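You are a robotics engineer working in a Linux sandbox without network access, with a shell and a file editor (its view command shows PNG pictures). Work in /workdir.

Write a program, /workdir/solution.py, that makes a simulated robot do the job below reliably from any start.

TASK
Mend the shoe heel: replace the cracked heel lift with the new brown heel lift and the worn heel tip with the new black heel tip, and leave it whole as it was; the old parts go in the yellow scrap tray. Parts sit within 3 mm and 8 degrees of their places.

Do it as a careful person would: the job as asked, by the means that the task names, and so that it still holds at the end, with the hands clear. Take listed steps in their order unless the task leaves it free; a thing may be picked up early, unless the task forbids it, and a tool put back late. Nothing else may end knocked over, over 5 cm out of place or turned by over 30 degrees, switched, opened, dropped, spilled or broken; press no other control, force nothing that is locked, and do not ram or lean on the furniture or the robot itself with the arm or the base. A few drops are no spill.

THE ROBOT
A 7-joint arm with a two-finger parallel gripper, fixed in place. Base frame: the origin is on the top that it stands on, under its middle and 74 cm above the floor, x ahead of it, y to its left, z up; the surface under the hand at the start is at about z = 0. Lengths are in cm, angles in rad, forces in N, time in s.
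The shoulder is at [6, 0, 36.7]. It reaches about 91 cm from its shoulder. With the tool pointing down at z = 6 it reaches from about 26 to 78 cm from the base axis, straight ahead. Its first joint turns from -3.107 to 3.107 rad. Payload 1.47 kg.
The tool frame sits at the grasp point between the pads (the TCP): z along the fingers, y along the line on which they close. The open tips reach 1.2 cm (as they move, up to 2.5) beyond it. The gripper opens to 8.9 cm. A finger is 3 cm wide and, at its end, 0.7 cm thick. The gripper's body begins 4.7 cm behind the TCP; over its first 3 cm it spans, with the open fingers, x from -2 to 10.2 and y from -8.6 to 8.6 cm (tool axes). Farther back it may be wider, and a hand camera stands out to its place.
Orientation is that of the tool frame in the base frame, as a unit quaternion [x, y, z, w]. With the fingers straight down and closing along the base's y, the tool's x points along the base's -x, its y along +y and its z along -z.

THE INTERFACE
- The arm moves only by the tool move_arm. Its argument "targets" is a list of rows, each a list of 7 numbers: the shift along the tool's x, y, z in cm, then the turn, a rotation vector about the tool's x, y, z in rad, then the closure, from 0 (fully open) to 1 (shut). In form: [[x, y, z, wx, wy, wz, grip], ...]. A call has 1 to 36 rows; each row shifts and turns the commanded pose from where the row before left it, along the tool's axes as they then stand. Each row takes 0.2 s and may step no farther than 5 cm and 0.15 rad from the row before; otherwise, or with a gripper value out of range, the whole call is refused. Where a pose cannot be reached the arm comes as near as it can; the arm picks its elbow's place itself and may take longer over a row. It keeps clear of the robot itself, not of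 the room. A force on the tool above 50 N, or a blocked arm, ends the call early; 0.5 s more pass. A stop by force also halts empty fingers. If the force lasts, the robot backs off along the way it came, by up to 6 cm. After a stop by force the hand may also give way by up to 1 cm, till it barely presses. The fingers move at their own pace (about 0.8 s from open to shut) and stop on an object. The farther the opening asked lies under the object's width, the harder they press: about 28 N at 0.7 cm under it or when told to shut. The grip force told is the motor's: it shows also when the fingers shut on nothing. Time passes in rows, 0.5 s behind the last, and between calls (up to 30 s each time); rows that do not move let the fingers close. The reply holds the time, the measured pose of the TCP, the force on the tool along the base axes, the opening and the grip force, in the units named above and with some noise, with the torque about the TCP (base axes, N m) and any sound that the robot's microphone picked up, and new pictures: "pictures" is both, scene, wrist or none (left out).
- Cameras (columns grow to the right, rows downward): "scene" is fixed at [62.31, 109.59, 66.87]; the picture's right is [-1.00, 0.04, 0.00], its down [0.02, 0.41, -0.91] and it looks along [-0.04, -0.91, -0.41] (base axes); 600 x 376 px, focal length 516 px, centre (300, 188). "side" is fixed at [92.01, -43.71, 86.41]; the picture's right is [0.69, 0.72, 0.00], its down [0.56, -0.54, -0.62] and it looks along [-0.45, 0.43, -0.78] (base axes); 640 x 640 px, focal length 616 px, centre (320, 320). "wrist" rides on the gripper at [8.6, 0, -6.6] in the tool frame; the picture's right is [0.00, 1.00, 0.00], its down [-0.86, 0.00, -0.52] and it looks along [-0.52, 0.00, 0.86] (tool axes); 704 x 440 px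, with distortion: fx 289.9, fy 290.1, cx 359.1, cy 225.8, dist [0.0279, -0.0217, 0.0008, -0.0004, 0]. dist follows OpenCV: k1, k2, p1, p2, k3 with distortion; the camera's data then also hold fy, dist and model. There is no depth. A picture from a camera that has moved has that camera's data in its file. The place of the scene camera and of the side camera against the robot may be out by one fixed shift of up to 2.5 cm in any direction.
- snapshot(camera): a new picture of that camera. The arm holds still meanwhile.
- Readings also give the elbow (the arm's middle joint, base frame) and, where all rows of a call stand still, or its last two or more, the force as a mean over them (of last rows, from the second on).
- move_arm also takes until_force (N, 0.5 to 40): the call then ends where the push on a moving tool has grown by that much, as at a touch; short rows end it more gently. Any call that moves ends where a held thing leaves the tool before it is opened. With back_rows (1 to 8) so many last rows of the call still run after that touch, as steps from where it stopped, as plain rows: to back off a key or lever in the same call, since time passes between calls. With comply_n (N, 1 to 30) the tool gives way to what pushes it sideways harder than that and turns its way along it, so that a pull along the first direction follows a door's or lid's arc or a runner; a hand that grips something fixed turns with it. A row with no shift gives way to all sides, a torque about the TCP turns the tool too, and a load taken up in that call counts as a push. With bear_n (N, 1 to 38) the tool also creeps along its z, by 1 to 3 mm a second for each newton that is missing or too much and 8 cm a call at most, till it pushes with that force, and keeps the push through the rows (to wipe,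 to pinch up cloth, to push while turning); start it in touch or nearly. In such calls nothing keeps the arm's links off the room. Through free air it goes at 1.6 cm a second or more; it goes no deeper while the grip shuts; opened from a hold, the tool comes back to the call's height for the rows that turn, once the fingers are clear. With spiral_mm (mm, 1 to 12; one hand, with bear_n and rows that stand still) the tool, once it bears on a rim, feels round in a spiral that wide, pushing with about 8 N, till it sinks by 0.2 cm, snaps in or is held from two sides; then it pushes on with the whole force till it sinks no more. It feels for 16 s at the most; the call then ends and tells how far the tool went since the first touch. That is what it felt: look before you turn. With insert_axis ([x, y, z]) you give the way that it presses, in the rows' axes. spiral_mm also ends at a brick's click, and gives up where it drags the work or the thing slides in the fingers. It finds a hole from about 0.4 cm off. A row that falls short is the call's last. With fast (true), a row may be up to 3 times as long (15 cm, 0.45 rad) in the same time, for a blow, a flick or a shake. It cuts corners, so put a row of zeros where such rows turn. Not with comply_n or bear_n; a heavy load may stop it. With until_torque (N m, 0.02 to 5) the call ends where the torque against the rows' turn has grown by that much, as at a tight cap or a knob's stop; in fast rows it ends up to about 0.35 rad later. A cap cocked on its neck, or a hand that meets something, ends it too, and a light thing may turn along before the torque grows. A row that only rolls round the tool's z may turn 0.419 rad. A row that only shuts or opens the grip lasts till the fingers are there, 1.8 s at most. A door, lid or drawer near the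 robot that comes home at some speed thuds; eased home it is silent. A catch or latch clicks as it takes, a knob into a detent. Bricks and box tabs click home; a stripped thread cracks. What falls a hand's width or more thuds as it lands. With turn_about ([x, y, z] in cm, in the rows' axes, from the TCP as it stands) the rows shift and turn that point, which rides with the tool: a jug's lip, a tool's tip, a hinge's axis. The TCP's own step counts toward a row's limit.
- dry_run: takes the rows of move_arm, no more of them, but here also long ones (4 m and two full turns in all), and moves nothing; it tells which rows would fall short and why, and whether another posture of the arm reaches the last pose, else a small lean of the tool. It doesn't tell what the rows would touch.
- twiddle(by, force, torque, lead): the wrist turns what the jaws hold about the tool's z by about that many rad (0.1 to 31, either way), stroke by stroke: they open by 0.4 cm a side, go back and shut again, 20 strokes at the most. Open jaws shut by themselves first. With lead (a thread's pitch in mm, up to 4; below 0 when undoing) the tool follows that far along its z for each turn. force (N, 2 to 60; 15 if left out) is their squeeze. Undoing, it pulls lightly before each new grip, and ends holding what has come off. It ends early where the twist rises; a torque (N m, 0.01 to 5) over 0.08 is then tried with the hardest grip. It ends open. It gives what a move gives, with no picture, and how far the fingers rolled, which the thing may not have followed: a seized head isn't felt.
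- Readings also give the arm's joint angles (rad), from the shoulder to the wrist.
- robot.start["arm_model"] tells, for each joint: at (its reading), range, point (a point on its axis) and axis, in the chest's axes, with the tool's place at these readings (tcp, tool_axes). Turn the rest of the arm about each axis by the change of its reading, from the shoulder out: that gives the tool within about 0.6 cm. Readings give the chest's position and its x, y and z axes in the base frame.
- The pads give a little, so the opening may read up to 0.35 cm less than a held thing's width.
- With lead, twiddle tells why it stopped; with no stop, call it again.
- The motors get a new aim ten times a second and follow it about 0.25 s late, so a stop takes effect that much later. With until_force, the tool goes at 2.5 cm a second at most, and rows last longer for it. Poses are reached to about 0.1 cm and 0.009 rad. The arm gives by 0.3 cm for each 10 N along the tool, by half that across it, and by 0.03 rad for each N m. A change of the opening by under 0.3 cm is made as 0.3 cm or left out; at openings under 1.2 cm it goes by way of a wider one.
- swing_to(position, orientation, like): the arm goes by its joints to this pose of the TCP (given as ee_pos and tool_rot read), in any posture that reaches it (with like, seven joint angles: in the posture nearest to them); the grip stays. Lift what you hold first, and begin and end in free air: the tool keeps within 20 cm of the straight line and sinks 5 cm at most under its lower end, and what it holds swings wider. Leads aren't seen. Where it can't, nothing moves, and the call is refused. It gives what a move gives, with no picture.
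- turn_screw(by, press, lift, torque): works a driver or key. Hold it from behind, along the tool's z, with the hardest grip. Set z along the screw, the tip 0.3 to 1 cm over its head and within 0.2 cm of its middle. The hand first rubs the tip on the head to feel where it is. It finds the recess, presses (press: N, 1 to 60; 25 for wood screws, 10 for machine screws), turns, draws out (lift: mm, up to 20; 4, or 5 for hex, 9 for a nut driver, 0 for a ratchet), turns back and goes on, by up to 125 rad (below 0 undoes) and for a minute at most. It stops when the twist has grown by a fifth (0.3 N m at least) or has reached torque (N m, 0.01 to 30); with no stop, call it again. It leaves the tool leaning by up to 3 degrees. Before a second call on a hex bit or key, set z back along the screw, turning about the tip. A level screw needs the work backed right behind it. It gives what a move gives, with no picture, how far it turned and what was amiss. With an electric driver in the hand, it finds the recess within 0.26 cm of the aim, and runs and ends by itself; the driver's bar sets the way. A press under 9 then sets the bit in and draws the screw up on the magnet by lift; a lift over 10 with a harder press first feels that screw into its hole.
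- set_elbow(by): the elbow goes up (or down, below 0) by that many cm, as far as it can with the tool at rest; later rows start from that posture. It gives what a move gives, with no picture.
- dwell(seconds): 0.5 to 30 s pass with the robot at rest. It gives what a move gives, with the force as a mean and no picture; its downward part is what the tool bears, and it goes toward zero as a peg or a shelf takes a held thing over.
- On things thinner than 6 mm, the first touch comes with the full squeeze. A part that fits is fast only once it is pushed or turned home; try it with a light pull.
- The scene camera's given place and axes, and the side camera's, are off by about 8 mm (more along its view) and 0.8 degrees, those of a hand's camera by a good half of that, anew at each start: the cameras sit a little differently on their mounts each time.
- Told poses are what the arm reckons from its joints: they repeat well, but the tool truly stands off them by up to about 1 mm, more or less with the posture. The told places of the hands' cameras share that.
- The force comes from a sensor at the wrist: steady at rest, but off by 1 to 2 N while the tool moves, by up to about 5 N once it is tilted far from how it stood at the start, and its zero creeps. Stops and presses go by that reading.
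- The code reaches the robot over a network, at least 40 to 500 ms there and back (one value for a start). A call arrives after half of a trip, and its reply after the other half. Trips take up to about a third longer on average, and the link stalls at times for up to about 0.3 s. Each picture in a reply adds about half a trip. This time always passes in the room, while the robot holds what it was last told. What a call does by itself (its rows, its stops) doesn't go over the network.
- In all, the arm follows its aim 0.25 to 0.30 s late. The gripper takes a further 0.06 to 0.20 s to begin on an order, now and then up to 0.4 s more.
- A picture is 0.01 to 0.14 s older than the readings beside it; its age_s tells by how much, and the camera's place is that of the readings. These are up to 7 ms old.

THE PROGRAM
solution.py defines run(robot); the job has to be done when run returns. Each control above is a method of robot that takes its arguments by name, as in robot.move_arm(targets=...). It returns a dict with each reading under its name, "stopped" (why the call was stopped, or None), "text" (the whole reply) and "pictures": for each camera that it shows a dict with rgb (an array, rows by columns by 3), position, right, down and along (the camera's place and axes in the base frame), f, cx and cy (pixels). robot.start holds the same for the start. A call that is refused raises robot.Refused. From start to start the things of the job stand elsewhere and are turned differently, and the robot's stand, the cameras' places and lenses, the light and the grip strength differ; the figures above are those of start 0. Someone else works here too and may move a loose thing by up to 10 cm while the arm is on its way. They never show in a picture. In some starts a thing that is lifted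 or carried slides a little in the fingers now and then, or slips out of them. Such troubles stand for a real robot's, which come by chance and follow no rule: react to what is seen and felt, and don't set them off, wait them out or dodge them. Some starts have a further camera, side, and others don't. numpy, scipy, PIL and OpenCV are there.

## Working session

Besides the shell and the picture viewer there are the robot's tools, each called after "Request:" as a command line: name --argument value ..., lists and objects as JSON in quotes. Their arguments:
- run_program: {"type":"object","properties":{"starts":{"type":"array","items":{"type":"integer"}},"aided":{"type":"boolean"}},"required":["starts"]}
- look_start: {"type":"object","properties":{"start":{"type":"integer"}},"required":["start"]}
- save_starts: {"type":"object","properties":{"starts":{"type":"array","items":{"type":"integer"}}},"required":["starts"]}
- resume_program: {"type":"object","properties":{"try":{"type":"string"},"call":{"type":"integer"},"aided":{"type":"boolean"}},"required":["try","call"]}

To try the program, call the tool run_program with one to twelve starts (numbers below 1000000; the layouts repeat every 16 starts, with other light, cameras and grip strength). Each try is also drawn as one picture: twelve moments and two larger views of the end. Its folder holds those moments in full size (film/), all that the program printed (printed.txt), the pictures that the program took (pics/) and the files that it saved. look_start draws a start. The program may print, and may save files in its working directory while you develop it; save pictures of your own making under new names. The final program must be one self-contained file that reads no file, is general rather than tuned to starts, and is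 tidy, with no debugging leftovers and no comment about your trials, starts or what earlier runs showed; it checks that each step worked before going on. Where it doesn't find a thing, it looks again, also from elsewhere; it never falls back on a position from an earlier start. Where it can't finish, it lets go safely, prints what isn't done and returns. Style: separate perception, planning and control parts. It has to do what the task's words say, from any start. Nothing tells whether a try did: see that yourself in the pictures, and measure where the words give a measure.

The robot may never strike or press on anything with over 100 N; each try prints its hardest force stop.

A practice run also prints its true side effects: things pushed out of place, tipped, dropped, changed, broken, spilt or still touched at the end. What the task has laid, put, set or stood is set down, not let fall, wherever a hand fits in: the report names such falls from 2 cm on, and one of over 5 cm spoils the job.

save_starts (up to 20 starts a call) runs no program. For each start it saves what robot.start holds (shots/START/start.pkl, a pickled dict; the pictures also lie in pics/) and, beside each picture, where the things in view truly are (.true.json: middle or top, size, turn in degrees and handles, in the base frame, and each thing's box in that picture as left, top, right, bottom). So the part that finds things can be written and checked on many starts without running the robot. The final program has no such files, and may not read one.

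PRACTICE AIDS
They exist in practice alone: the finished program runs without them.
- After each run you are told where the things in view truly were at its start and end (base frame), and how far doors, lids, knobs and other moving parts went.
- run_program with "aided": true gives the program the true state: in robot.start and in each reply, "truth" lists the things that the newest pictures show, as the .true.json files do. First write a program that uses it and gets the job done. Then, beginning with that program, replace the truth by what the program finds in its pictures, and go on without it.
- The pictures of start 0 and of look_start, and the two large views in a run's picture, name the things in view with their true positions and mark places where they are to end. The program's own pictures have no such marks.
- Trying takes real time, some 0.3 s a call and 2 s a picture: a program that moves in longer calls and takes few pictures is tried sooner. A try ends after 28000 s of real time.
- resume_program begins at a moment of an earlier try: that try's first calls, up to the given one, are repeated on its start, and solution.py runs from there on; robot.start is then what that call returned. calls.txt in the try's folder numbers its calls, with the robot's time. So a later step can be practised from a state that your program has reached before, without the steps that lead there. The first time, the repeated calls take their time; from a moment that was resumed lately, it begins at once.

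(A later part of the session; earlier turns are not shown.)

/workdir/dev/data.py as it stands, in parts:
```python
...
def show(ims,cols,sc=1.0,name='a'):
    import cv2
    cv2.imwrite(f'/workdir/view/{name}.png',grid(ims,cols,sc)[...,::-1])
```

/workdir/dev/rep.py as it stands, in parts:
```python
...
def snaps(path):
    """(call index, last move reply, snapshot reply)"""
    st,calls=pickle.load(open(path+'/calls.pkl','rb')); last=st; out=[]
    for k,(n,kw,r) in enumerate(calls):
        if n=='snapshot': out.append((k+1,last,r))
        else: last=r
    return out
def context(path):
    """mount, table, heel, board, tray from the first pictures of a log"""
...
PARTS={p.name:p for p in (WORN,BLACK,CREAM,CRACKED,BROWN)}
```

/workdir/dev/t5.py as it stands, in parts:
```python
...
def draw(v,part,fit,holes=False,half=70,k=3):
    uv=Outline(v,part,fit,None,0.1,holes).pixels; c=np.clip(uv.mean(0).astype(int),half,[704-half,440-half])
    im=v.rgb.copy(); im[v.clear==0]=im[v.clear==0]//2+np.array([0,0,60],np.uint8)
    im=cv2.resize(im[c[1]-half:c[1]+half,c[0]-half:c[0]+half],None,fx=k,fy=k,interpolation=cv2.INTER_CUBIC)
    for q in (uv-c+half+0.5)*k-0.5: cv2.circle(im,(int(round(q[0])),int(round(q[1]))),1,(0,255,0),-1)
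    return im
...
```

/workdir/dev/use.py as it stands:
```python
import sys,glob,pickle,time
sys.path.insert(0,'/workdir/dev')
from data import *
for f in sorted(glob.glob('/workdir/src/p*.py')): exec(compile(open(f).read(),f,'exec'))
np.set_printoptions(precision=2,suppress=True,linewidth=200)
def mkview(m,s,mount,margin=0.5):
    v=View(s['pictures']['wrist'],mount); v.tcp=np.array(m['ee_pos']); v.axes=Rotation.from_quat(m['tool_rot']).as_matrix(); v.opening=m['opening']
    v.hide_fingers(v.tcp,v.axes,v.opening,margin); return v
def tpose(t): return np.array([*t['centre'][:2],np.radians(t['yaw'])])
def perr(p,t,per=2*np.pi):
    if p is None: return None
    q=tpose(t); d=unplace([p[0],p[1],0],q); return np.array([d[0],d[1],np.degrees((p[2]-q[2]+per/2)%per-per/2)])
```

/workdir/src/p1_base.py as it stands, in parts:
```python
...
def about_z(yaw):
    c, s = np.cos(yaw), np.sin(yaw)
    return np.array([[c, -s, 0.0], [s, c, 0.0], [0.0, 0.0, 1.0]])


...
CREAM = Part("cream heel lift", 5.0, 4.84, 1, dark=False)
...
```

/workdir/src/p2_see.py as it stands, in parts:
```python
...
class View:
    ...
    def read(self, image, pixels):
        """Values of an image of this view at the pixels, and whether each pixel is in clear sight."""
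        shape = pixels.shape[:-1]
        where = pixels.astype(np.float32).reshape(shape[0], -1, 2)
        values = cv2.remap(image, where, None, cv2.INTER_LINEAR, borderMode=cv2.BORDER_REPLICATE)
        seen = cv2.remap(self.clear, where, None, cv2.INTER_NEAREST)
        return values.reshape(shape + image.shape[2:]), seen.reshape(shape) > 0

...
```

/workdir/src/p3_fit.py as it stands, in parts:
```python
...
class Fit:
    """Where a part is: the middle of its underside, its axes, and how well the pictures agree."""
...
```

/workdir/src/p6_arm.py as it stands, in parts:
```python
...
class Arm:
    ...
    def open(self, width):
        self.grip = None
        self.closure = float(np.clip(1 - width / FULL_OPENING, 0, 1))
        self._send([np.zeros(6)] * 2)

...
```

Request:
run_program --starts '[32,33,34,35,36,37,38,39,40,41,42,43]' --aided true

```text
start 32: the program ran to its end; ended at 440 s after 188 calls; force stops 0; side effects: none; picture: runs/015_start32/film.png
truly, at the start (base frame, cm): beige heel lift middle [57.2, -4.9, 10.1], turned 135.0 degrees; brown heel lift middle [57.0, 5.2, 0.5], turned -22.0 degrees; cream heel lift middle [57.2, -4.9, 11.9], turned 135.0 degrees; black heel tip middle [40.9, 20.0, 0.5], turned -127.0 degrees; cracked heel lift middle [57.2, -4.9, 11.0], turned 135.0 degrees; worn heel tip middle [57.2, -4.9, 12.8], turned 135.0 degrees; heel scrap top [41.5, -3.0, 0.4], turned 135.0 degrees; leaflet middle [31.4, -36.1, 13.3], turned 122.0 degrees; yellow scrap tray middle [41.5, -3.0, 1.3], turned 135.0 degrees
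truly, at the end (base frame, cm): beige heel lift middle [57.2, -4.8, 10.1], turned 136.0 degrees; brown heel lift middle [57.2, -4.9, 11.0], turned 135.0 degrees; cream heel lift middle [57.2, -4.9, 11.9], turned 136.0 degrees; black heel tip middle [57.2, -4.9, 12.8], turned 135.0 degrees; cracked heel lift middle [39.3, -5.6, 0.9], turned 30.0 degrees; worn heel tip middle [44.1, -0.4, 0.9], turned 17.0 degrees; heel scrap top [41.5, -3.0, 0.4], turned 135.0 degrees; yellow scrap tray middle [41.5, -3.0, 1.3], turned 135.0 degrees; leaflet middle [31.4, -36.1, 13.3], turned 122.0 degrees
The heel is mended.
calls 188 time 439.8

start 33: the program ran to its end; ended at 355 s after 185 calls; force stops 0; side effects: none; picture: runs/015_start33/film.png
truly, at the start (base frame, cm): beige heel lift middle [64.3, -12.0, 10.1], turned 135.0 degrees; brown heel lift middle [54.4, -4.0, 0.5], turned -142.0 degrees; cream heel lift middle [64.3, -12.0, 11.9], turned 135.0 degrees; black heel tip middle [44.0, -3.2, 0.5], turned 158.0 degrees; cracked heel lift middle [64.3, -12.0, 11.0], turned 135.0 degrees; worn heel tip middle [64.3, -12.0, 12.8], turned 135.0 degrees; heel scrap top [51.5, -24.6, 0.4], turned 108.0 degrees; leaflet middle [29.8, -36.9, 13.3], turned 138.0 degrees; yellow scrap tray middle [51.5, -24.6, 1.3], turned 108.0 degrees
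truly, at the end (base frame, cm): beige heel lift middle [64.3, -11.9, 10.1], turned 135.0 degrees; brown heel lift middle [64.3, -12.0, 11.0], turned 132.0 degrees; cream heel lift middle [64.2, -11.9, 11.9], turned 135.0 degrees; black heel tip middle [64.3, -12.0, 12.8], turned 136.0 degrees; cracked heel lift middle [48.3, -25.4, 0.9], turned 33.0 degrees; worn heel tip middle [55.2, -23.2, 0.9], turned 48.0 degrees; heel scrap top [51.5, -24.6, 0.4], turned 108.0 degrees; yellow scrap tray middle [51.5, -24.6, 1.3], turned 108.0 degrees; leaflet middle [29.8, -36.9, 13.3], turned 138.0 degrees
The heel is mended.
calls 185 time 354.8

start 34: the program ran to its end; ended at 443 s after 210 calls; force stops 0; side effects: none; picture: runs/015_start34/film.png
truly, at the start (base frame, cm): beige heel lift middle [67.8, -1.3, 10.1], turned 135.0 degrees; brown heel lift middle [64.7, -15.0, 0.5], turned -101.0 degrees; cream heel lift middle [67.8, -1.3, 11.9], turned 135.0 degrees; black heel tip middle [56.0, 20.8, 0.5], turned -16.0 degrees; cracked heel lift middle [67.8, -1.3, 11.0], turned 135.0 degrees; worn heel tip middle [67.8, -1.4, 12.8], turned 135.0 degrees; heel scrap top [58.7, 1.7, 0.4], turned 134.0 degrees; yellow scrap tray middle [58.7, 1.7, 1.3], turned 134.0 degrees; leaflet middle [53.3, -33.4, 13.3], turned 137.0 degrees
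truly, at the end (base frame, cm): beige heel lift middle [67.9, -1.4, 10.1], turned 136.0 degrees; brown heel lift middle [67.9, -1.4, 11.0], turned 136.0 degrees; cream heel lift middle [67.8, -1.3, 11.9], turned 136.0 degrees; black heel tip middle [67.8, -1.4, 12.8], turned 136.0 degrees; cracked heel lift middle [61.8, 4.0, 0.9], turned -31.0 degrees; worn heel tip middle [56.4, -0.9, 0.9], turned 29.0 degrees; heel scrap top [58.7, 1.7, 0.4], turned 134.0 degrees; yellow scrap tray middle [58.7, 1.7, 1.3], turned 134.0 degrees; leaflet middle [53.3, -33.4, 13.3], turned 137.0 degrees
The heel is mended.
calls 210 time 443.0

start 35: the program ran to its end; ended at 459 s after 198 calls; force stops 0; side effects: none; picture: runs/015_start35/film.png
truly, at the start (base frame, cm): beige heel lift middle [64.3, -4.9, 10.1], turned 135.0 degrees; brown heel lift middle [58.3, -11.6, 0.5], turned 93.0 degrees; cream heel lift middle [64.3, -4.9, 11.9], turned 135.0 degrees; black heel tip middle [57.7, 12.2, 0.5], turned 74.0 degrees; cracked heel lift middle [64.3, -4.9, 11.0], turned 135.0 degrees; worn heel tip middle [64.3, -4.9, 12.8], turned 135.0 degrees; heel scrap top [48.7, -0.2, 0.4], turned 126.0 degrees; leaflet middle [46.5, -38.5, 13.3], turned 144.0 degrees; yellow scrap tray middle [48.7, -0.2, 1.3], turned 126.0 degrees
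truly, at the end (base frame, cm): beige heel lift middle [64.2, -4.9, 10.1], turned 135.0 degrees; brown heel lift middle [64.3, -4.8, 11.0], turned 135.0 degrees; cream heel lift middle [44.8, 18.7, 0.5], turned 115.0 degrees; black heel tip middle [57.7, 12.2, 0.5], turned 74.0 degrees; cracked heel lift middle [46.1, -2.4, 0.9], turned 21.0 degrees; worn heel tip middle [52.0, 1.7, 0.9], turned -9.0 degrees; heel scrap top [48.7, -0.2, 0.4], turned 126.0 degrees; yellow scrap tray middle [48.7, -0.2, 1.3], turned 126.0 degrees
Stopped: the cream heel lift does not go onto the pins. Not done: put the cream heel lift back; fit the black heel tip; press the tip home; check the heel and the tray.
calls 198 time 458.8

start 36: the program ran to its end; ended at 377 s after 192 calls; force stops 0; side effects: none; picture: runs/015_start36/film.png
truly, at the start (base frame, cm): beige heel lift middle [67.8, -1.3, 10.1], turned 135.0 degrees; brown heel lift middle [61.6, 13.3, 0.5], turned 98.0 degrees; cream heel lift middle [67.8, -1.3, 11.9], turned 135.0 degrees; black heel tip middle [52.3, 23.2, 0.5], turned 94.0 degrees; cracked heel lift middle [67.8, -1.3, 11.0], turned 135.0 degrees; worn heel tip middle [67.8, -1.4, 12.8], turned 135.0 degrees; heel scrap top [51.0, 1.0, 0.4], turned 119.0 degrees; yellow scrap tray middle [51.0, 1.0, 1.3], turned 119.0 degrees
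truly, at the end (base frame, cm): beige heel lift middle [67.9, -1.3, 10.1], turned 135.0 degrees; brown heel lift middle [67.9, -1.4, 11.0], turned 135.0 degrees; cream heel lift middle [67.8, -1.3, 11.9], turned 136.0 degrees; black heel tip middle [67.8, -1.4, 12.8], turned 136.0 degrees; cracked heel lift middle [48.4, -0.9, 0.9], turned -120.0 degrees; worn heel tip middle [54.7, 2.8, 0.9], turned -15.0 degrees; heel scrap top [51.0, 1.0, 0.4], turned 119.0 degrees; yellow scrap tray middle [51.0, 1.0, 1.3], turned 119.0 degrees; leaflet middle [42.4, -24.5, 13.3], turned 127.0 degrees
The heel is mended.
calls 192 time 376.8

start 37: the program ran to its end; ended at 426 s after 210 calls; force stops 0; side effects: none; picture: runs/015_start37/film.png
truly, at the start (base frame, cm): beige heel lift middle [64.3, -4.9, 10.1], turned 135.0 degrees; brown heel lift middle [59.8, 10.3, 0.5], turned -12.0 degrees; cream heel lift middle [64.3, -4.9, 11.9], turned 135.0 degrees; black heel tip middle [68.6, 1.9, 0.5], turned 6.0 degrees; cracked heel lift middle [64.3, -4.9, 11.0], turned 135.0 degrees; worn heel tip middle [64.3, -4.9, 12.8], turned 135.0 degrees; heel scrap top [50.6, -2.4, 0.4], turned 139.0 degrees; leaflet middle [38.9, -32.2, 13.3], turned 118.0 degrees; yellow scrap tray middle [50.6, -2.4, 1.3], turned 139.0 degrees
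truly, at the end (base frame, cm): beige heel lift middle [64.4, -4.9, 10.1], turned 135.0 degrees; brown heel lift middle [64.3, -4.9, 11.0], turned 135.0 degrees; cream heel lift middle [64.3, -5.0, 11.9], turned 135.0 degrees; black heel tip middle [64.3, -4.9, 12.8], turned 135.0 degrees; cracked heel lift middle [48.5, -5.2, 0.9], turned 35.0 degrees; worn heel tip middle [53.3, 0.3, 0.9], turned 20.0 degrees; heel scrap top [50.6, -2.4, 0.4], turned 139.0 degrees; yellow scrap tray middle [50.6, -2.4, 1.3], turned 139.0 degrees; leaflet middle [38.9, -32.2, 13.3], turned 118.0 degrees
The heel is mended.
calls 210 time 426.1

start 38: the program ran to its end; ended at 397 s after 202 calls; force stops 0; side effects: none; picture: runs/015_start38/film.png
truly, at the start (base frame, cm): beige heel lift middle [57.2, -12.0, 10.1], turned 135.0 degrees; brown heel lift middle [61.0, -3.0, 0.5], turned 153.0 degrees; cream heel lift middle [57.2, -12.0, 11.9], turned 135.0 degrees; black heel tip middle [51.1, 7.1, 0.5], turned -13.0 degrees; cracked heel lift middle [57.2, -12.0, 11.0], turned 135.0 degrees; worn heel tip middle [57.2, -12.0, 12.8], turned 135.0 degrees; heel scrap top [39.7, -6.0, 0.4], turned 150.0 degrees; leaflet middle [30.4, -41.4, 13.3], turned 119.0 degrees; yellow scrap tray middle [39.7, -6.0, 1.3], turned 150.0 degrees
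truly, at the end (base frame, cm): beige heel lift middle [57.2, -11.9, 10.1], turned 138.0 degrees; brown heel lift middle [57.2, -11.9, 11.0], turned 137.0 degrees; cream heel lift middle [57.3, -12.0, 11.9], turned 135.0 degrees; black heel tip middle [57.2, -12.0, 12.8], turned 135.0 degrees; cracked heel lift middle [41.9, -3.2, 0.9], turned -105.0 degrees; worn heel tip middle [38.4, -9.4, 0.9], turned -75.0 degrees; heel scrap top [39.7, -6.0, 0.4], turned 150.0 degrees; yellow scrap tray middle [39.7, -6.0, 1.3], turned 150.0 degrees; leaflet middle [30.4, -41.4, 13.3], turned 119.0 degrees
The heel is mended.
calls 202 time 396.6

start 39: the program ran to its end; ended at 378 s after 178 calls; force stops 0; side effects: none; picture: runs/015_start39/film.png
truly, at the start (base frame, cm): beige heel lift middle [46.6, -36.7, 10.1], turned 135.0 degrees; brown heel lift middle [56.8, -35.3, 0.5], turned -81.0 degrees; cream heel lift middle [46.6, -36.7, 11.9], turned 135.0 degrees; black heel tip middle [30.3, -20.4, 0.5], turned 107.0 degrees; cracked heel lift middle [46.6, -36.7, 11.0], turned 135.0 degrees; worn heel tip middle [46.6, -36.7, 12.8], turned 135.0 degrees; heel scrap top [35.1, -36.1, 0.4], turned 152.0 degrees; yellow scrap tray middle [35.1, -36.1, 1.3], turned 152.0 degrees; leaflet middle [24.8, -64.7, 13.3], turned 120.0 degrees
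truly, at the end (base frame, cm): beige heel lift middle [46.6, -36.7, 10.1], turned 135.0 degrees; brown heel lift middle [46.6, -36.7, 11.0], turned 135.0 degrees; cream heel lift middle [43.7, -53.4, 0.5], turned 80.0 degrees; black heel tip middle [30.3, -20.4, 0.5], turned 107.0 degrees; cracked heel lift middle [34.2, -39.1, 0.9], turned 47.0 degrees; worn heel tip middle [37.5, -32.8, 0.9], turned 17.0 degrees; heel scrap top [35.1, -36.2, 0.4], turned 152.0 degrees; leaflet middle [24.8, -64.7, 13.3], turned 120.0 degrees; yellow scrap tray middle [35.1, -36.2, 1.3], turned 152.0 degrees
Stopped: the cream heel lift does not go onto the pins. Not done: put the cream heel lift back; fit the black heel tip; press the tip home; check the heel and the tray.
calls 178 time 377.7

start 40: the program ran to its end; ended at 365 s after 179 calls; force stops 0; side effects: none; picture: runs/015_start40/film.png
truly, at the start (base frame, cm): beige heel lift middle [42.0, -43.9, 10.1], turned 90.0 degrees; brown heel lift middle [48.7, -40.6, 0.5], turned -62.0 degrees; cream heel lift middle [42.0, -43.9, 11.9], turned 90.0 degrees; black heel tip middle [50.2, -29.1, 0.5], turned -48.0 degrees; cracked heel lift middle [42.0, -43.9, 11.0], turned 90.0 degrees; worn heel tip middle [42.0, -43.9, 12.8], turned 90.0 degrees; heel scrap top [29.1, -29.4, 0.4], turned 92.0 degrees
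truly, at the end (base frame, cm): beige heel lift middle [42.0, -43.9, 10.1], turned 90.0 degrees; brown heel lift middle [42.1, -43.9, 11.0], turned 89.0 degrees; cream heel lift middle [27.9, -46.6, 0.5], turned 69.0 degrees; black heel tip middle [50.2, -29.1, 0.5], turned -48.0 degrees; cracked heel lift middle [25.8, -30.0, 0.9], turned -12.0 degrees; worn heel tip middle [33.0, -29.6, 0.9], turned -27.0 degrees; heel scrap top [29.1, -29.4, 0.4], turned 92.0 degrees; yellow scrap tray middle [29.1, -29.4, 1.3], turned 92.0 degrees; leaflet middle [0.5, -39.2, 13.3], turned 74.0 degrees
Stopped: the cream heel lift does not go onto the pins. Not done: put the cream heel lift back; fit the black heel tip; press the tip home; check the heel and the tray.
calls 179 time 365.2

start 41: the program ran to its end; ended at 460 s after 222 calls; force stops 0; side effects: none; picture: runs/015_start41/film.png
truly, at the start (base frame, cm): beige heel lift middle [57.2, -12.0, 10.1], turned 135.0 degrees; brown heel lift middle [57.1, -1.1, 0.5], turned 165.0 degrees; cream heel lift middle [57.2, -12.0, 11.9], turned 135.0 degrees; black heel tip middle [45.3, 10.8, 0.5], turned -1.0 degrees; cracked heel lift middle [57.2, -12.0, 11.0], turned 135.0 degrees; worn heel tip middle [57.2, -12.0, 12.8], turned 135.0 degrees; heel scrap top [41.2, -8.6, 0.4], turned 147.0 degrees; leaflet middle [35.6, -38.2, 13.3], turned 141.0 degrees; yellow scrap tray middle [41.2, -8.6, 1.3], turned 147.0 degrees
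truly, at the end (base frame, cm): beige heel lift middle [57.2, -12.0, 10.1], turned 137.0 degrees; brown heel lift middle [57.2, -12.0, 11.0], turned 134.0 degrees; cream heel lift middle [57.2, -11.9, 11.9], turned 135.0 degrees; black heel tip middle [57.2, -12.0, 12.8], turned 135.0 degrees; cracked heel lift middle [39.5, -11.6, 0.9], turned 42.0 degrees; worn heel tip middle [43.3, -5.6, 0.9], turned 12.0 degrees; heel scrap top [41.2, -8.6, 0.4], turned 147.0 degrees; yellow scrap tray middle [41.2, -8.6, 1.3], turned 147.0 degrees; leaflet middle [35.6, -38.2, 13.3], turned 141.0 degrees
The heel is mended.
calls 222 time 459.6

start 42: the program ran to its end; ended at 439 s after 212 calls; force stops 0; side effects: none; picture: runs/015_start42/film.png
truly, at the start (base frame, cm): beige heel lift middle [53.7, -8.4, 10.1], turned 135.0 degrees; brown heel lift middle [53.4, 2.6, 0.5], turned 29.0 degrees; cream heel lift middle [53.7, -8.4, 11.9], turned 135.0 degrees; black heel tip middle [40.7, 13.0, 0.5], turned 1.0 degrees; cracked heel lift middle [53.7, -8.4, 11.0], turned 135.0 degrees; worn heel tip middle [53.7, -8.4, 12.8], turned 135.0 degrees; heel scrap top [37.1, -5.7, 0.4], turned 109.0 degrees; yellow scrap tray middle [37.1, -5.7, 1.3], turned 109.0 degrees
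truly, at the end (base frame, cm): beige heel lift middle [53.7, -8.4, 10.1], turned 135.0 degrees; brown heel lift middle [53.7, -8.5, 11.0], turned 135.0 degrees; cream heel lift middle [53.7, -8.5, 11.9], turned 134.0 degrees; black heel tip middle [53.7, -8.4, 12.8], turned 135.0 degrees; cracked heel lift middle [34.1, -6.9, 0.9], turned 20.0 degrees; worn heel tip middle [40.9, -4.7, 0.9], turned 20.0 degrees; heel scrap top [37.1, -5.7, 0.4], turned 109.0 degrees; yellow scrap tray middle [37.1, -5.7, 1.3], turned 109.0 degrees; leaflet middle [29.8, -36.4, 13.3], turned 150.0 degrees
The heel is mended.
calls 212 time 439.1

start 43: the program ran to its end; ended at 447 s after 212 calls; force stops 0; side effects: none; picture: runs/015_start43/film.png
truly, at the start (base frame, cm): beige heel lift middle [67.8, -1.3, 10.1], turned 135.0 degrees; brown heel lift middle [66.5, 11.7, 0.5], turned 52.0 degrees; cream heel lift middle [67.8, -1.3, 11.9], turned 135.0 degrees; black heel tip middle [44.5, 17.0, 0.5], turned 27.0 degrees; cracked heel lift middle [67.8, -1.3, 11.0], turned 135.0 degrees; worn heel tip middle [67.8, -1.4, 12.8], turned 135.0 degrees; heel scrap top [47.6, 3.1, 0.4], turned 135.0 degrees; yellow scrap tray middle [47.6, 3.1, 1.3], turned 135.0 degrees
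truly, at the end (base frame, cm): beige heel lift middle [67.8, -1.4, 10.1], turned 135.0 degrees; brown heel lift middle [67.8, -1.4, 11.0], turned 137.0 degrees; cream heel lift middle [67.7, -1.3, 11.9], turned 136.0 degrees; black heel tip middle [67.8, -1.4, 12.8], turned 135.0 degrees; cracked heel lift middle [45.3, 0.6, 0.9], turned 30.0 degrees; worn heel tip middle [50.4, 5.6, 0.9], turned 30.0 degrees; heel scrap top [47.6, 3.1, 0.4], turned 135.0 degrees; yellow scrap tray middle [47.6, 3.1, 1.3], turned 135.0 degrees; leaflet middle [55.1, -32.4, 13.3], turned 141.0 degrees
The heel is mended.
calls 212 time 447.1
```

```bash
cd /workdir/runs; for s in 35 39 40; do echo == $s; grep -n -A22 'seat cream' 015_start$s/notes.txt | cut -c1-230 | head -24; done; echo; grep -h 'find_near' 015_start*/notes.txt | grep ' cream ' | grep -v 'exp Fit(\[[^]]* 0\.[0-9]*\]' | cut -c1-200
```

```text
== 35
== 39
== 40

[56 t133]    find_near -> Fit([57.24 -4.87 11.38] 135.1 s0.98 v1.00) cream exp Fit([57.22 -4.83 11.41] 135.2 s0.00 v0.00) truth [57.2, -4.9, 11.9] 135.0 0
[124 t307]    find_near -> Fit([ 49.52 -18.8   -0.  ] 156.8 s0.96 v1.00) cream exp Fit([ 4.955e+01 -1.879e+01  2.000e-02] 156.4 s1.00 v1.00) truth [49.5, -18.8, 0.5] 156.0 0
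[133 t325]   find_near -> Fit([57.21 -4.8  15.78] 134.8 s1.00 v0.65) cream exp Fit([57.17 -4.85 15.74] 135.6 s0.00 v0.00) truth [57.2, -4.8, 16.2] 135.0 0
[139 t339]    find_near -> Fit([57.19 -4.86 11.39] 135.6 s0.96 v1.00) cream exp Fit([57.22 -4.83 11.41] 135.2 s0.00 v0.00) truth [57.2, -4.9, 11.9] 136.0 0
[54 t93]    find_near -> Fit([ 64.35 -11.94  11.3 ] 134.8 s0.93 v1.00) cream exp Fit([ 64.35 -11.95  11.34] 134.8 s0.00 v0.00) truth [64.3, -12.0, 11.9] 135.0 0
[122 t241]    find_near -> Fit([ 35.75 -12.26  -0.07] 112.4 s1.00 v1.00) cream exp Fit([ 3.577e+01 -1.230e+01 -2.000e-02] 112.6 s1.00 v1.00) truth [35.7, -12.3, 0.5] 113.0 0
[131 t257]   find_near -> Fit([ 64.46 -12.    15.64] 134.8 s0.96 v0.67) cream exp Fit([ 64.32 -11.98  15.63] 134.9 s0.00 v0.00) truth [64.3, -11.9, 16.2] 135.0 0
[137 t269]    find_near -> Fit([ 64.27 -11.95  11.3 ] 134.8 s0.95 v1.00) cream exp Fit([ 64.35 -11.95  11.34] 134.8 s0.00 v0.00) truth [64.2, -11.9, 11.9] 135.0 0
[56 t120]    find_near -> Fit([67.95 -1.37 11.37] 134.8 s0.98 v1.00) cream exp Fit([67.94 -1.37 11.41] 135.0 s0.00 v0.00) truth [67.8, -1.3, 11.9] 135.0 0
[143 t324]    find_near -> Fit([ 4.442e+01  1.189e+01 -4.000e-02] 151.5 s1.00 v1.00) cream exp Fit([4.436e+01 1.192e+01 1.000e-02] 151.6 s1.00 v1.00) truth [44.3, 11.9, 0.5] 152.0 0
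[152 t340]   find_near -> Fit([68.07 -1.21 15.67] 135.4 s0.83 v0.65) cream exp Fit([67.99 -1.24 15.67] 135.3 s0.00 v0.00) truth [67.9, -1.2, 16.1] 135.0 0
[158 t351]    find_near -> Fit([67.88 -1.29 11.38] 135.3 s1.00 v1.00) cream exp Fit([67.94 -1.37 11.41] 135.0 s0.00 v0.00) truth [67.8, -1.3, 11.9] 135.0 0
[55 t105]    find_near -> Fit([64.35 -4.99 11.41] 135.2 s0.96 v1.00) cream exp Fit([64.32 -4.96 11.4 ] 135.1 s0.00 v0.00) truth [64.3, -4.9, 11.9] 135.0 0
[159 t375]    find_near -> Fit([44.75 17.86 -0.  ] 114.6 s0.99 v1.00) cream exp Fit([4.470e+01 1.792e+01 3.000e-02] 114.5 s1.00 v1.00) truth [44.7, 18.0, 0.5] 114.0 0
[168 t392]   find_near -> Fit([64.5  -5.79 15.66] 135.5 s0.26 v0.79) cream exp Fit([64.38 -4.88 15.66] 135.4 s0.00 v0.00) truth [64.3, -4.8, 16.1] 135.0 0
[54 t101]    find_near -> Fit([67.92 -1.37 11.4 ] 134.5 s0.88 v1.00) cream exp Fit([67.88 -1.34 11.41] 134.8 s0.00 v0.00) truth [67.8, -1.3, 11.9] 135.0 0
[121 t242]    find_near -> Fit([ 61.09 -15.     0.  ] 119.4 s0.99 v1.00) cream exp Fit([ 6.107e+01 -1.498e+01  5.000e-02] 119.5 s1.00 v1.00) truth [61.0, -15.0, 0.5] 120.0 0
[130 t257]   find_near -> Fit([67.92 -1.24 15.67] 133.5 s0.81 v0.65) cream exp Fit([67.88 -1.27 15.67] 134.9 s0.00 v0.00) truth [67.8, -1.2, 16.1] 135.0 0
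[136 t268]    find_near -> Fit([67.91 -1.35 11.4 ] 135.9 s0.95 v1.00) cream exp Fit([67.88 -1.34 11.41] 134.8 s0.00 v0.00) truth [67.8, -1.3, 11.9] 136.0 0
[57 t116]    find_near -> Fit([64.32 -4.87 11.44] 134.7 s0.93 v1.00) cream exp Fit([64.3  -4.83 11.41] 135.0 s0.00 v0.00) truth [64.3, -4.9, 11.9] 135.0 0
[135 t284]   find_near -> Fit([64.13 -4.74 15.72] 134.5 s0.77 v0.65) cream exp Fit([64.25 -4.91 15.73] 135.4 s0.00 v0.00) truth [64.1, -4.8, 16.2] 135.0 0
[141 t296]    find_near -> Fit([64.34 -4.94 11.42] 135.0 s0.95 v1.00) cream exp Fit([64.3  -4.83 11.41] 135.0 s0.00 v0.00) truth [64.3, -5.0, 11.9] 135.0 0
[54 t107]    find_near -> Fit([ 57.3  -12.04  11.38] 135.3 s0.88 v1.00) cream exp Fit([ 57.27 -11.99  11.38] 135.2 s0.00 v0.00) truth [57.2, -12.0, 11.9] 135.0 0
[132 t268]    find_near -> Fit([ 47.94 -24.07  -0.  ] 149.8 s0.86 v1.00) cream exp Fit([ 4.788e+01 -2.404e+01  4.000e-02] 150.1 s1.00 v1.00) truth [47.8, -24.0, 0.5] 150.0 0
[141 t283]   find_near -> Fit([ 57.17 -11.93  15.63] 135.9 s0.98 v0.67) cream exp Fit([ 57.28 -12.04  15.64] 135.2 s0.00 v0.00) truth [57.2, -11.9, 16.2] 135.0 0
[147 t295]    find_near -> Fit([ 57.39 -12.01  11.38] 135.3 s0.89 v1.00) cream exp Fit([ 57.27 -11.99  11.38] 135.2 s0.00 v0.00) truth [57.3, -12.0, 11.9] 135.0 0
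[52 t95]    find_near -> Fit([ 46.56 -36.77  11.39] 134.7 s0.98 v1.00) cream exp Fit([ 46.58 -36.74  11.39] 134.6 s0.00 v0.00) truth [46.6, -36.7, 11.9] 135.0 0
[139 t294]    find_near -> Fit([ 4.327e+01 -5.410e+01  1.000e-02] 79.8 s1.00 v1.00) cream exp Fit([ 4.329e+01 -5.403e+01  4.000e-02] 79.8 s0.99 v1.00) truth [43.3, -54.0, 0.5] 80.0 0
[148 t311]   find_near -> Fit([ 46.68 -37.38  15.72] 134.2 s0.33 v0.71) cream exp Fit([ 46.59 -36.79  15.72] 134.4 s0.00 v0.00) truth [46.5, -36.7, 16.2] 135.0 0
[54 t104]    find_near -> Fit([ 41.99 -43.96  11.43] 90.3 s0.98 v1.00) cream exp Fit([ 41.98 -43.91  11.42] 90.1 s0.00 v0.00) truth [42.0, -43.9, 11.9] 90.0 0
[149 t303]   find_near -> Fit([ 41.67 -44.59  15.61] 90.2 s0.36 v0.65) cream exp Fit([ 42.   -43.85  15.61] 90.1 s0.00 v0.00) truth [42.0, -43.8, 16.0] 90.0 0
[53 t108]    find_near -> Fit([ 57.12 -11.98  11.42] 135.2 s0.96 v1.00) cream exp Fit([ 57.11 -11.94  11.41] 135.3 s0.00 v0.00) truth [57.2, -12.0, 11.9] 135.0 0
[149 t323]   find_near -> Fit([ 57.5  -12.44  15.66] 135.4 s0.38 v0.65) cream exp Fit([ 57.15 -11.92  15.66] 135.5 s0.00 v0.00) truth [57.2, -11.9, 16.1] 135.0 0
[173 t369]    find_near -> Fit([ 57.13 -11.87  11.42] 135.2 s1.00 v1.00) cream exp Fit([ 57.11 -11.94  11.41] 135.3 s0.00 v0.00) truth [57.2, -11.9, 11.9] 135.0 0
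[54 t106]    find_near -> Fit([53.84 -8.29 11.56] 134.9 s0.95 v1.00) cream exp Fit([53.8  -8.32 11.53] 135.3 s0.00 v0.00) truth [53.7, -8.4, 11.9] 135.0 0
[158 t341]   find_near -> Fit([53.81 -8.27 15.83] 136.9 s0.75 v0.67) cream exp Fit([53.79 -8.36 15.83] 135.4 s0.00 v0.00) truth [53.7, -8.5, 16.2] 136.0 0
[164 t352]    find_near -> Fit([53.84 -8.33 11.54] 134.2 s1.00 v1.00) cream exp Fit([53.8  -8.32 11.53] 135.3 s0.00 v0.00) truth [53.7, -8.5, 11.9] 134.0 0
[58 t120]    find_near -> Fit([67.84 -1.22 11.36] 135.0 s0.91 v1.00) cream exp Fit([67.85 -1.21 11.37] 135.0 s0.00 v0.00) truth [67.8, -1.3, 11.9] 135.0 0
[128 t284]    find_near -> Fit([ 4.572e+01  2.926e+01 -2.000e-02] 126.6 s0.92 v1.00) cream exp Fit([4.567e+01 2.932e+01 3.000e-02] 126.3 s1.00 v1.00) truth [45.7, 29.2, 0.5] 127.0 0
[137 t301]   find_near -> Fit([67.93 -1.22 15.66] 133.9 s0.91 v0.65) cream exp Fit([67.8  -1.2  15.63] 134.7 s0.00 v0.00) truth [67.8, -1.3, 16.1] 134.0 0
[143 t312]    find_near -> Fit([67.79 -1.24 11.36] 135.6 s0.96 v1.00) cream exp Fit([67.85 -1.21 11.37] 135.0 s0.00 v0.00) truth [67.7, -1.3, 11.9] 136.0 0
```

```bash
cd /workdir/dev; cat > t18.py <<'E'
from rep import *; from t5 import draw
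import re
rows=[]
for path in sorted(glob.glob('/workdir/runs/'+sys.argv[1])):
    c=context(path); S={k:(m,s) for k,m,s in snaps(path)}
    L=open(path+'/notes.txt').read().split('\n')
    for i,l in enumerate(L):
        if re.search(r'\] +seat ',l):
            n=[x for x in L[i:] if 'find_near' in x][0]; k=int(n[1:].split()[0]); m,s=S[k]
            name=re.search(r'\) (\w+) exp',n).group(1); p=[q for q in PARTS.values() if q.name.startswith(name)][0]
            e=re.search(r'exp Fit\(\[([^]]*)\] (\S+)',n); foot=np.array(e.group(1).split(),float); exp=Fit(foot,about_z(np.radians(float(e.group(2)))))
            t=[t for t in s['truth'] if t['name']==p.name][0]
            rows.append((path[-2:],p.name,exp.foot,exp.axes,t,m,s,c))
pickle.dump(rows,open('held.pkl','wb'))
ims=[]
for st,name,foot,axes,t,m,s,c in rows:
    if name==CREAM.name and st in('35','39','40','41','32','42'):
        v=mkview(m,s,c['mount'],0.15); exp=Fit(foot,axes); ims.append(draw(v,CREAM,exp,True,100,2))
show(ims,3,1,'a')
E
python t18.py '015*'
```

```text
Traceback (most recent call last):
  File "/workdir/dev/t18.py", line 9, in <module>
    n=[x for x in L[i:] if 'find_near' in x][0]; k=int(n[1:].split()[0]); m,s=S[k]
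      ~~~~~~~~~~~~~~~~~~~~~~~~~~~~~~~~~~~~~~^^^
IndexError: list index out of range
```

View /workdir/view/a.png

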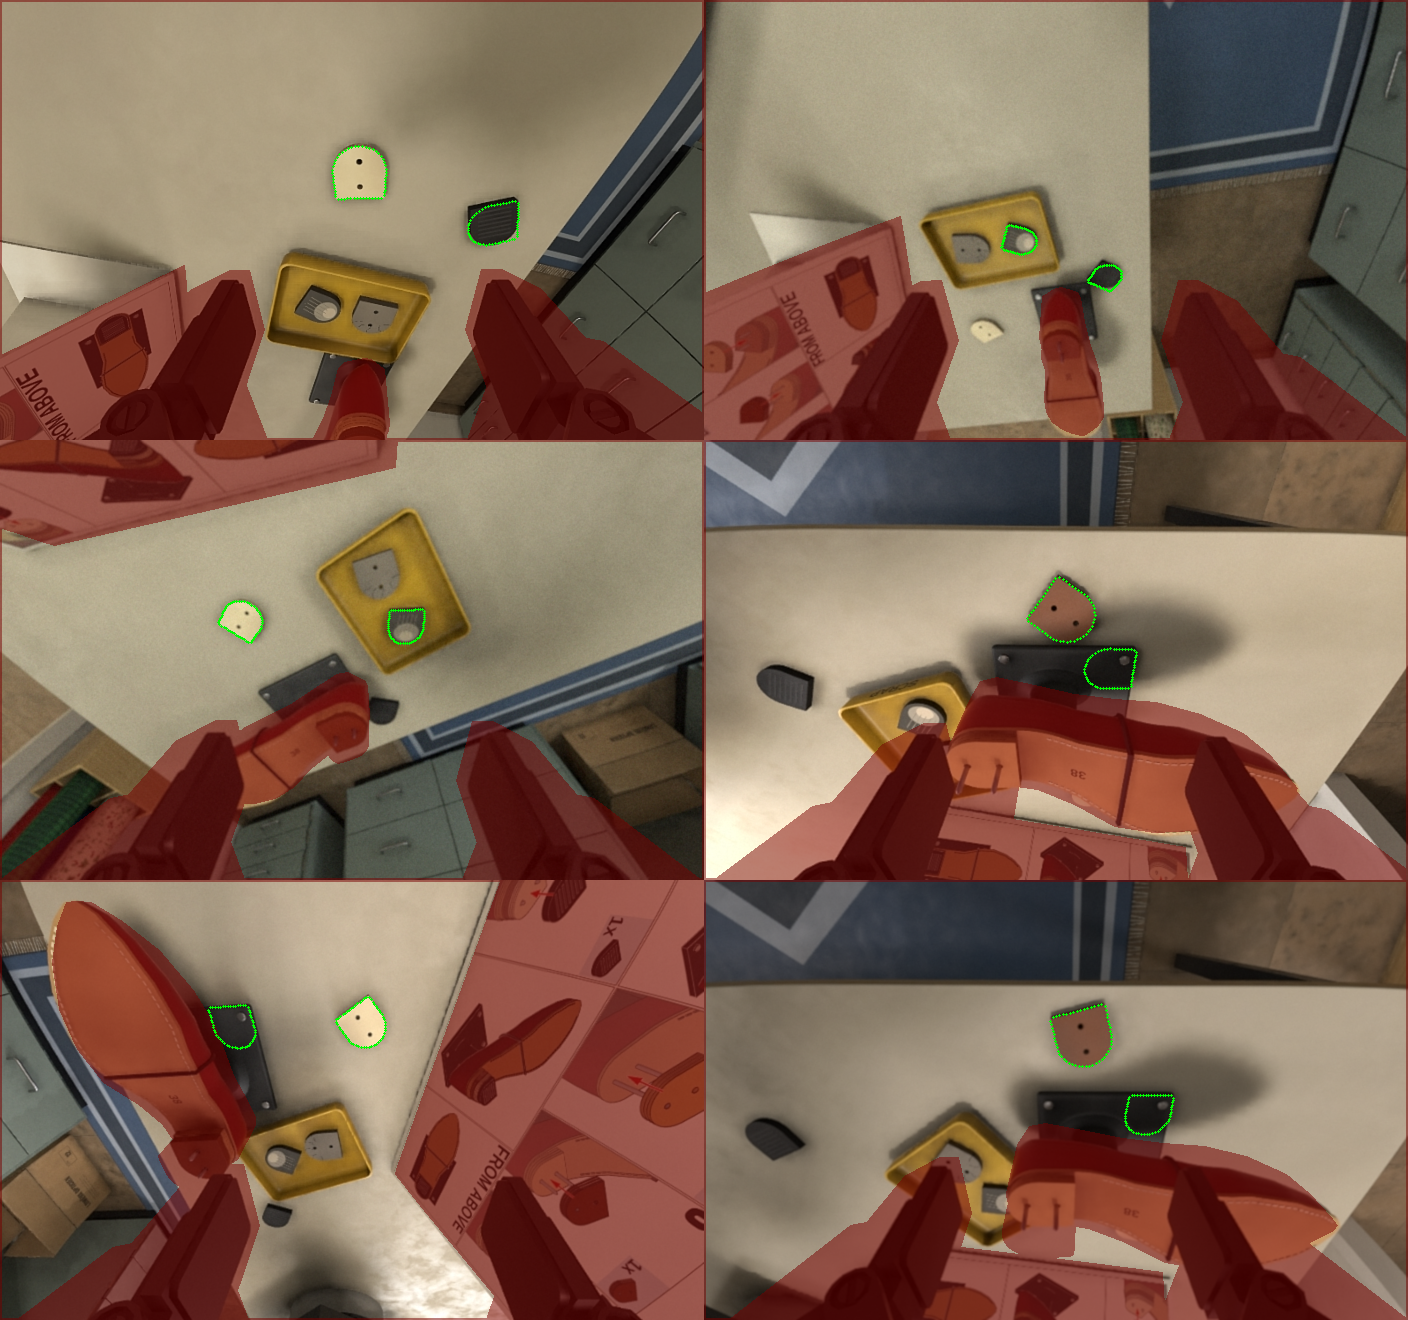

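```bash
cd /workdir/dev; sed -i "s/if re.search(r'\\\\] +seat ',l):/if re.search(r'\\\\] +seat  ',l):/" t18.py; grep -n "seat" t18.py; grep -m3 ' seat' ../runs/015_start35/notes.txt | cat -A | cut -c1-80; python t18.py '015*'
```

```text
8:        if re.search(r'\] +seat  ',l):
[95 t203] transfer  brown seat$
[140 t328]  seat  brown$
[152 t353]  seat -> True$
```

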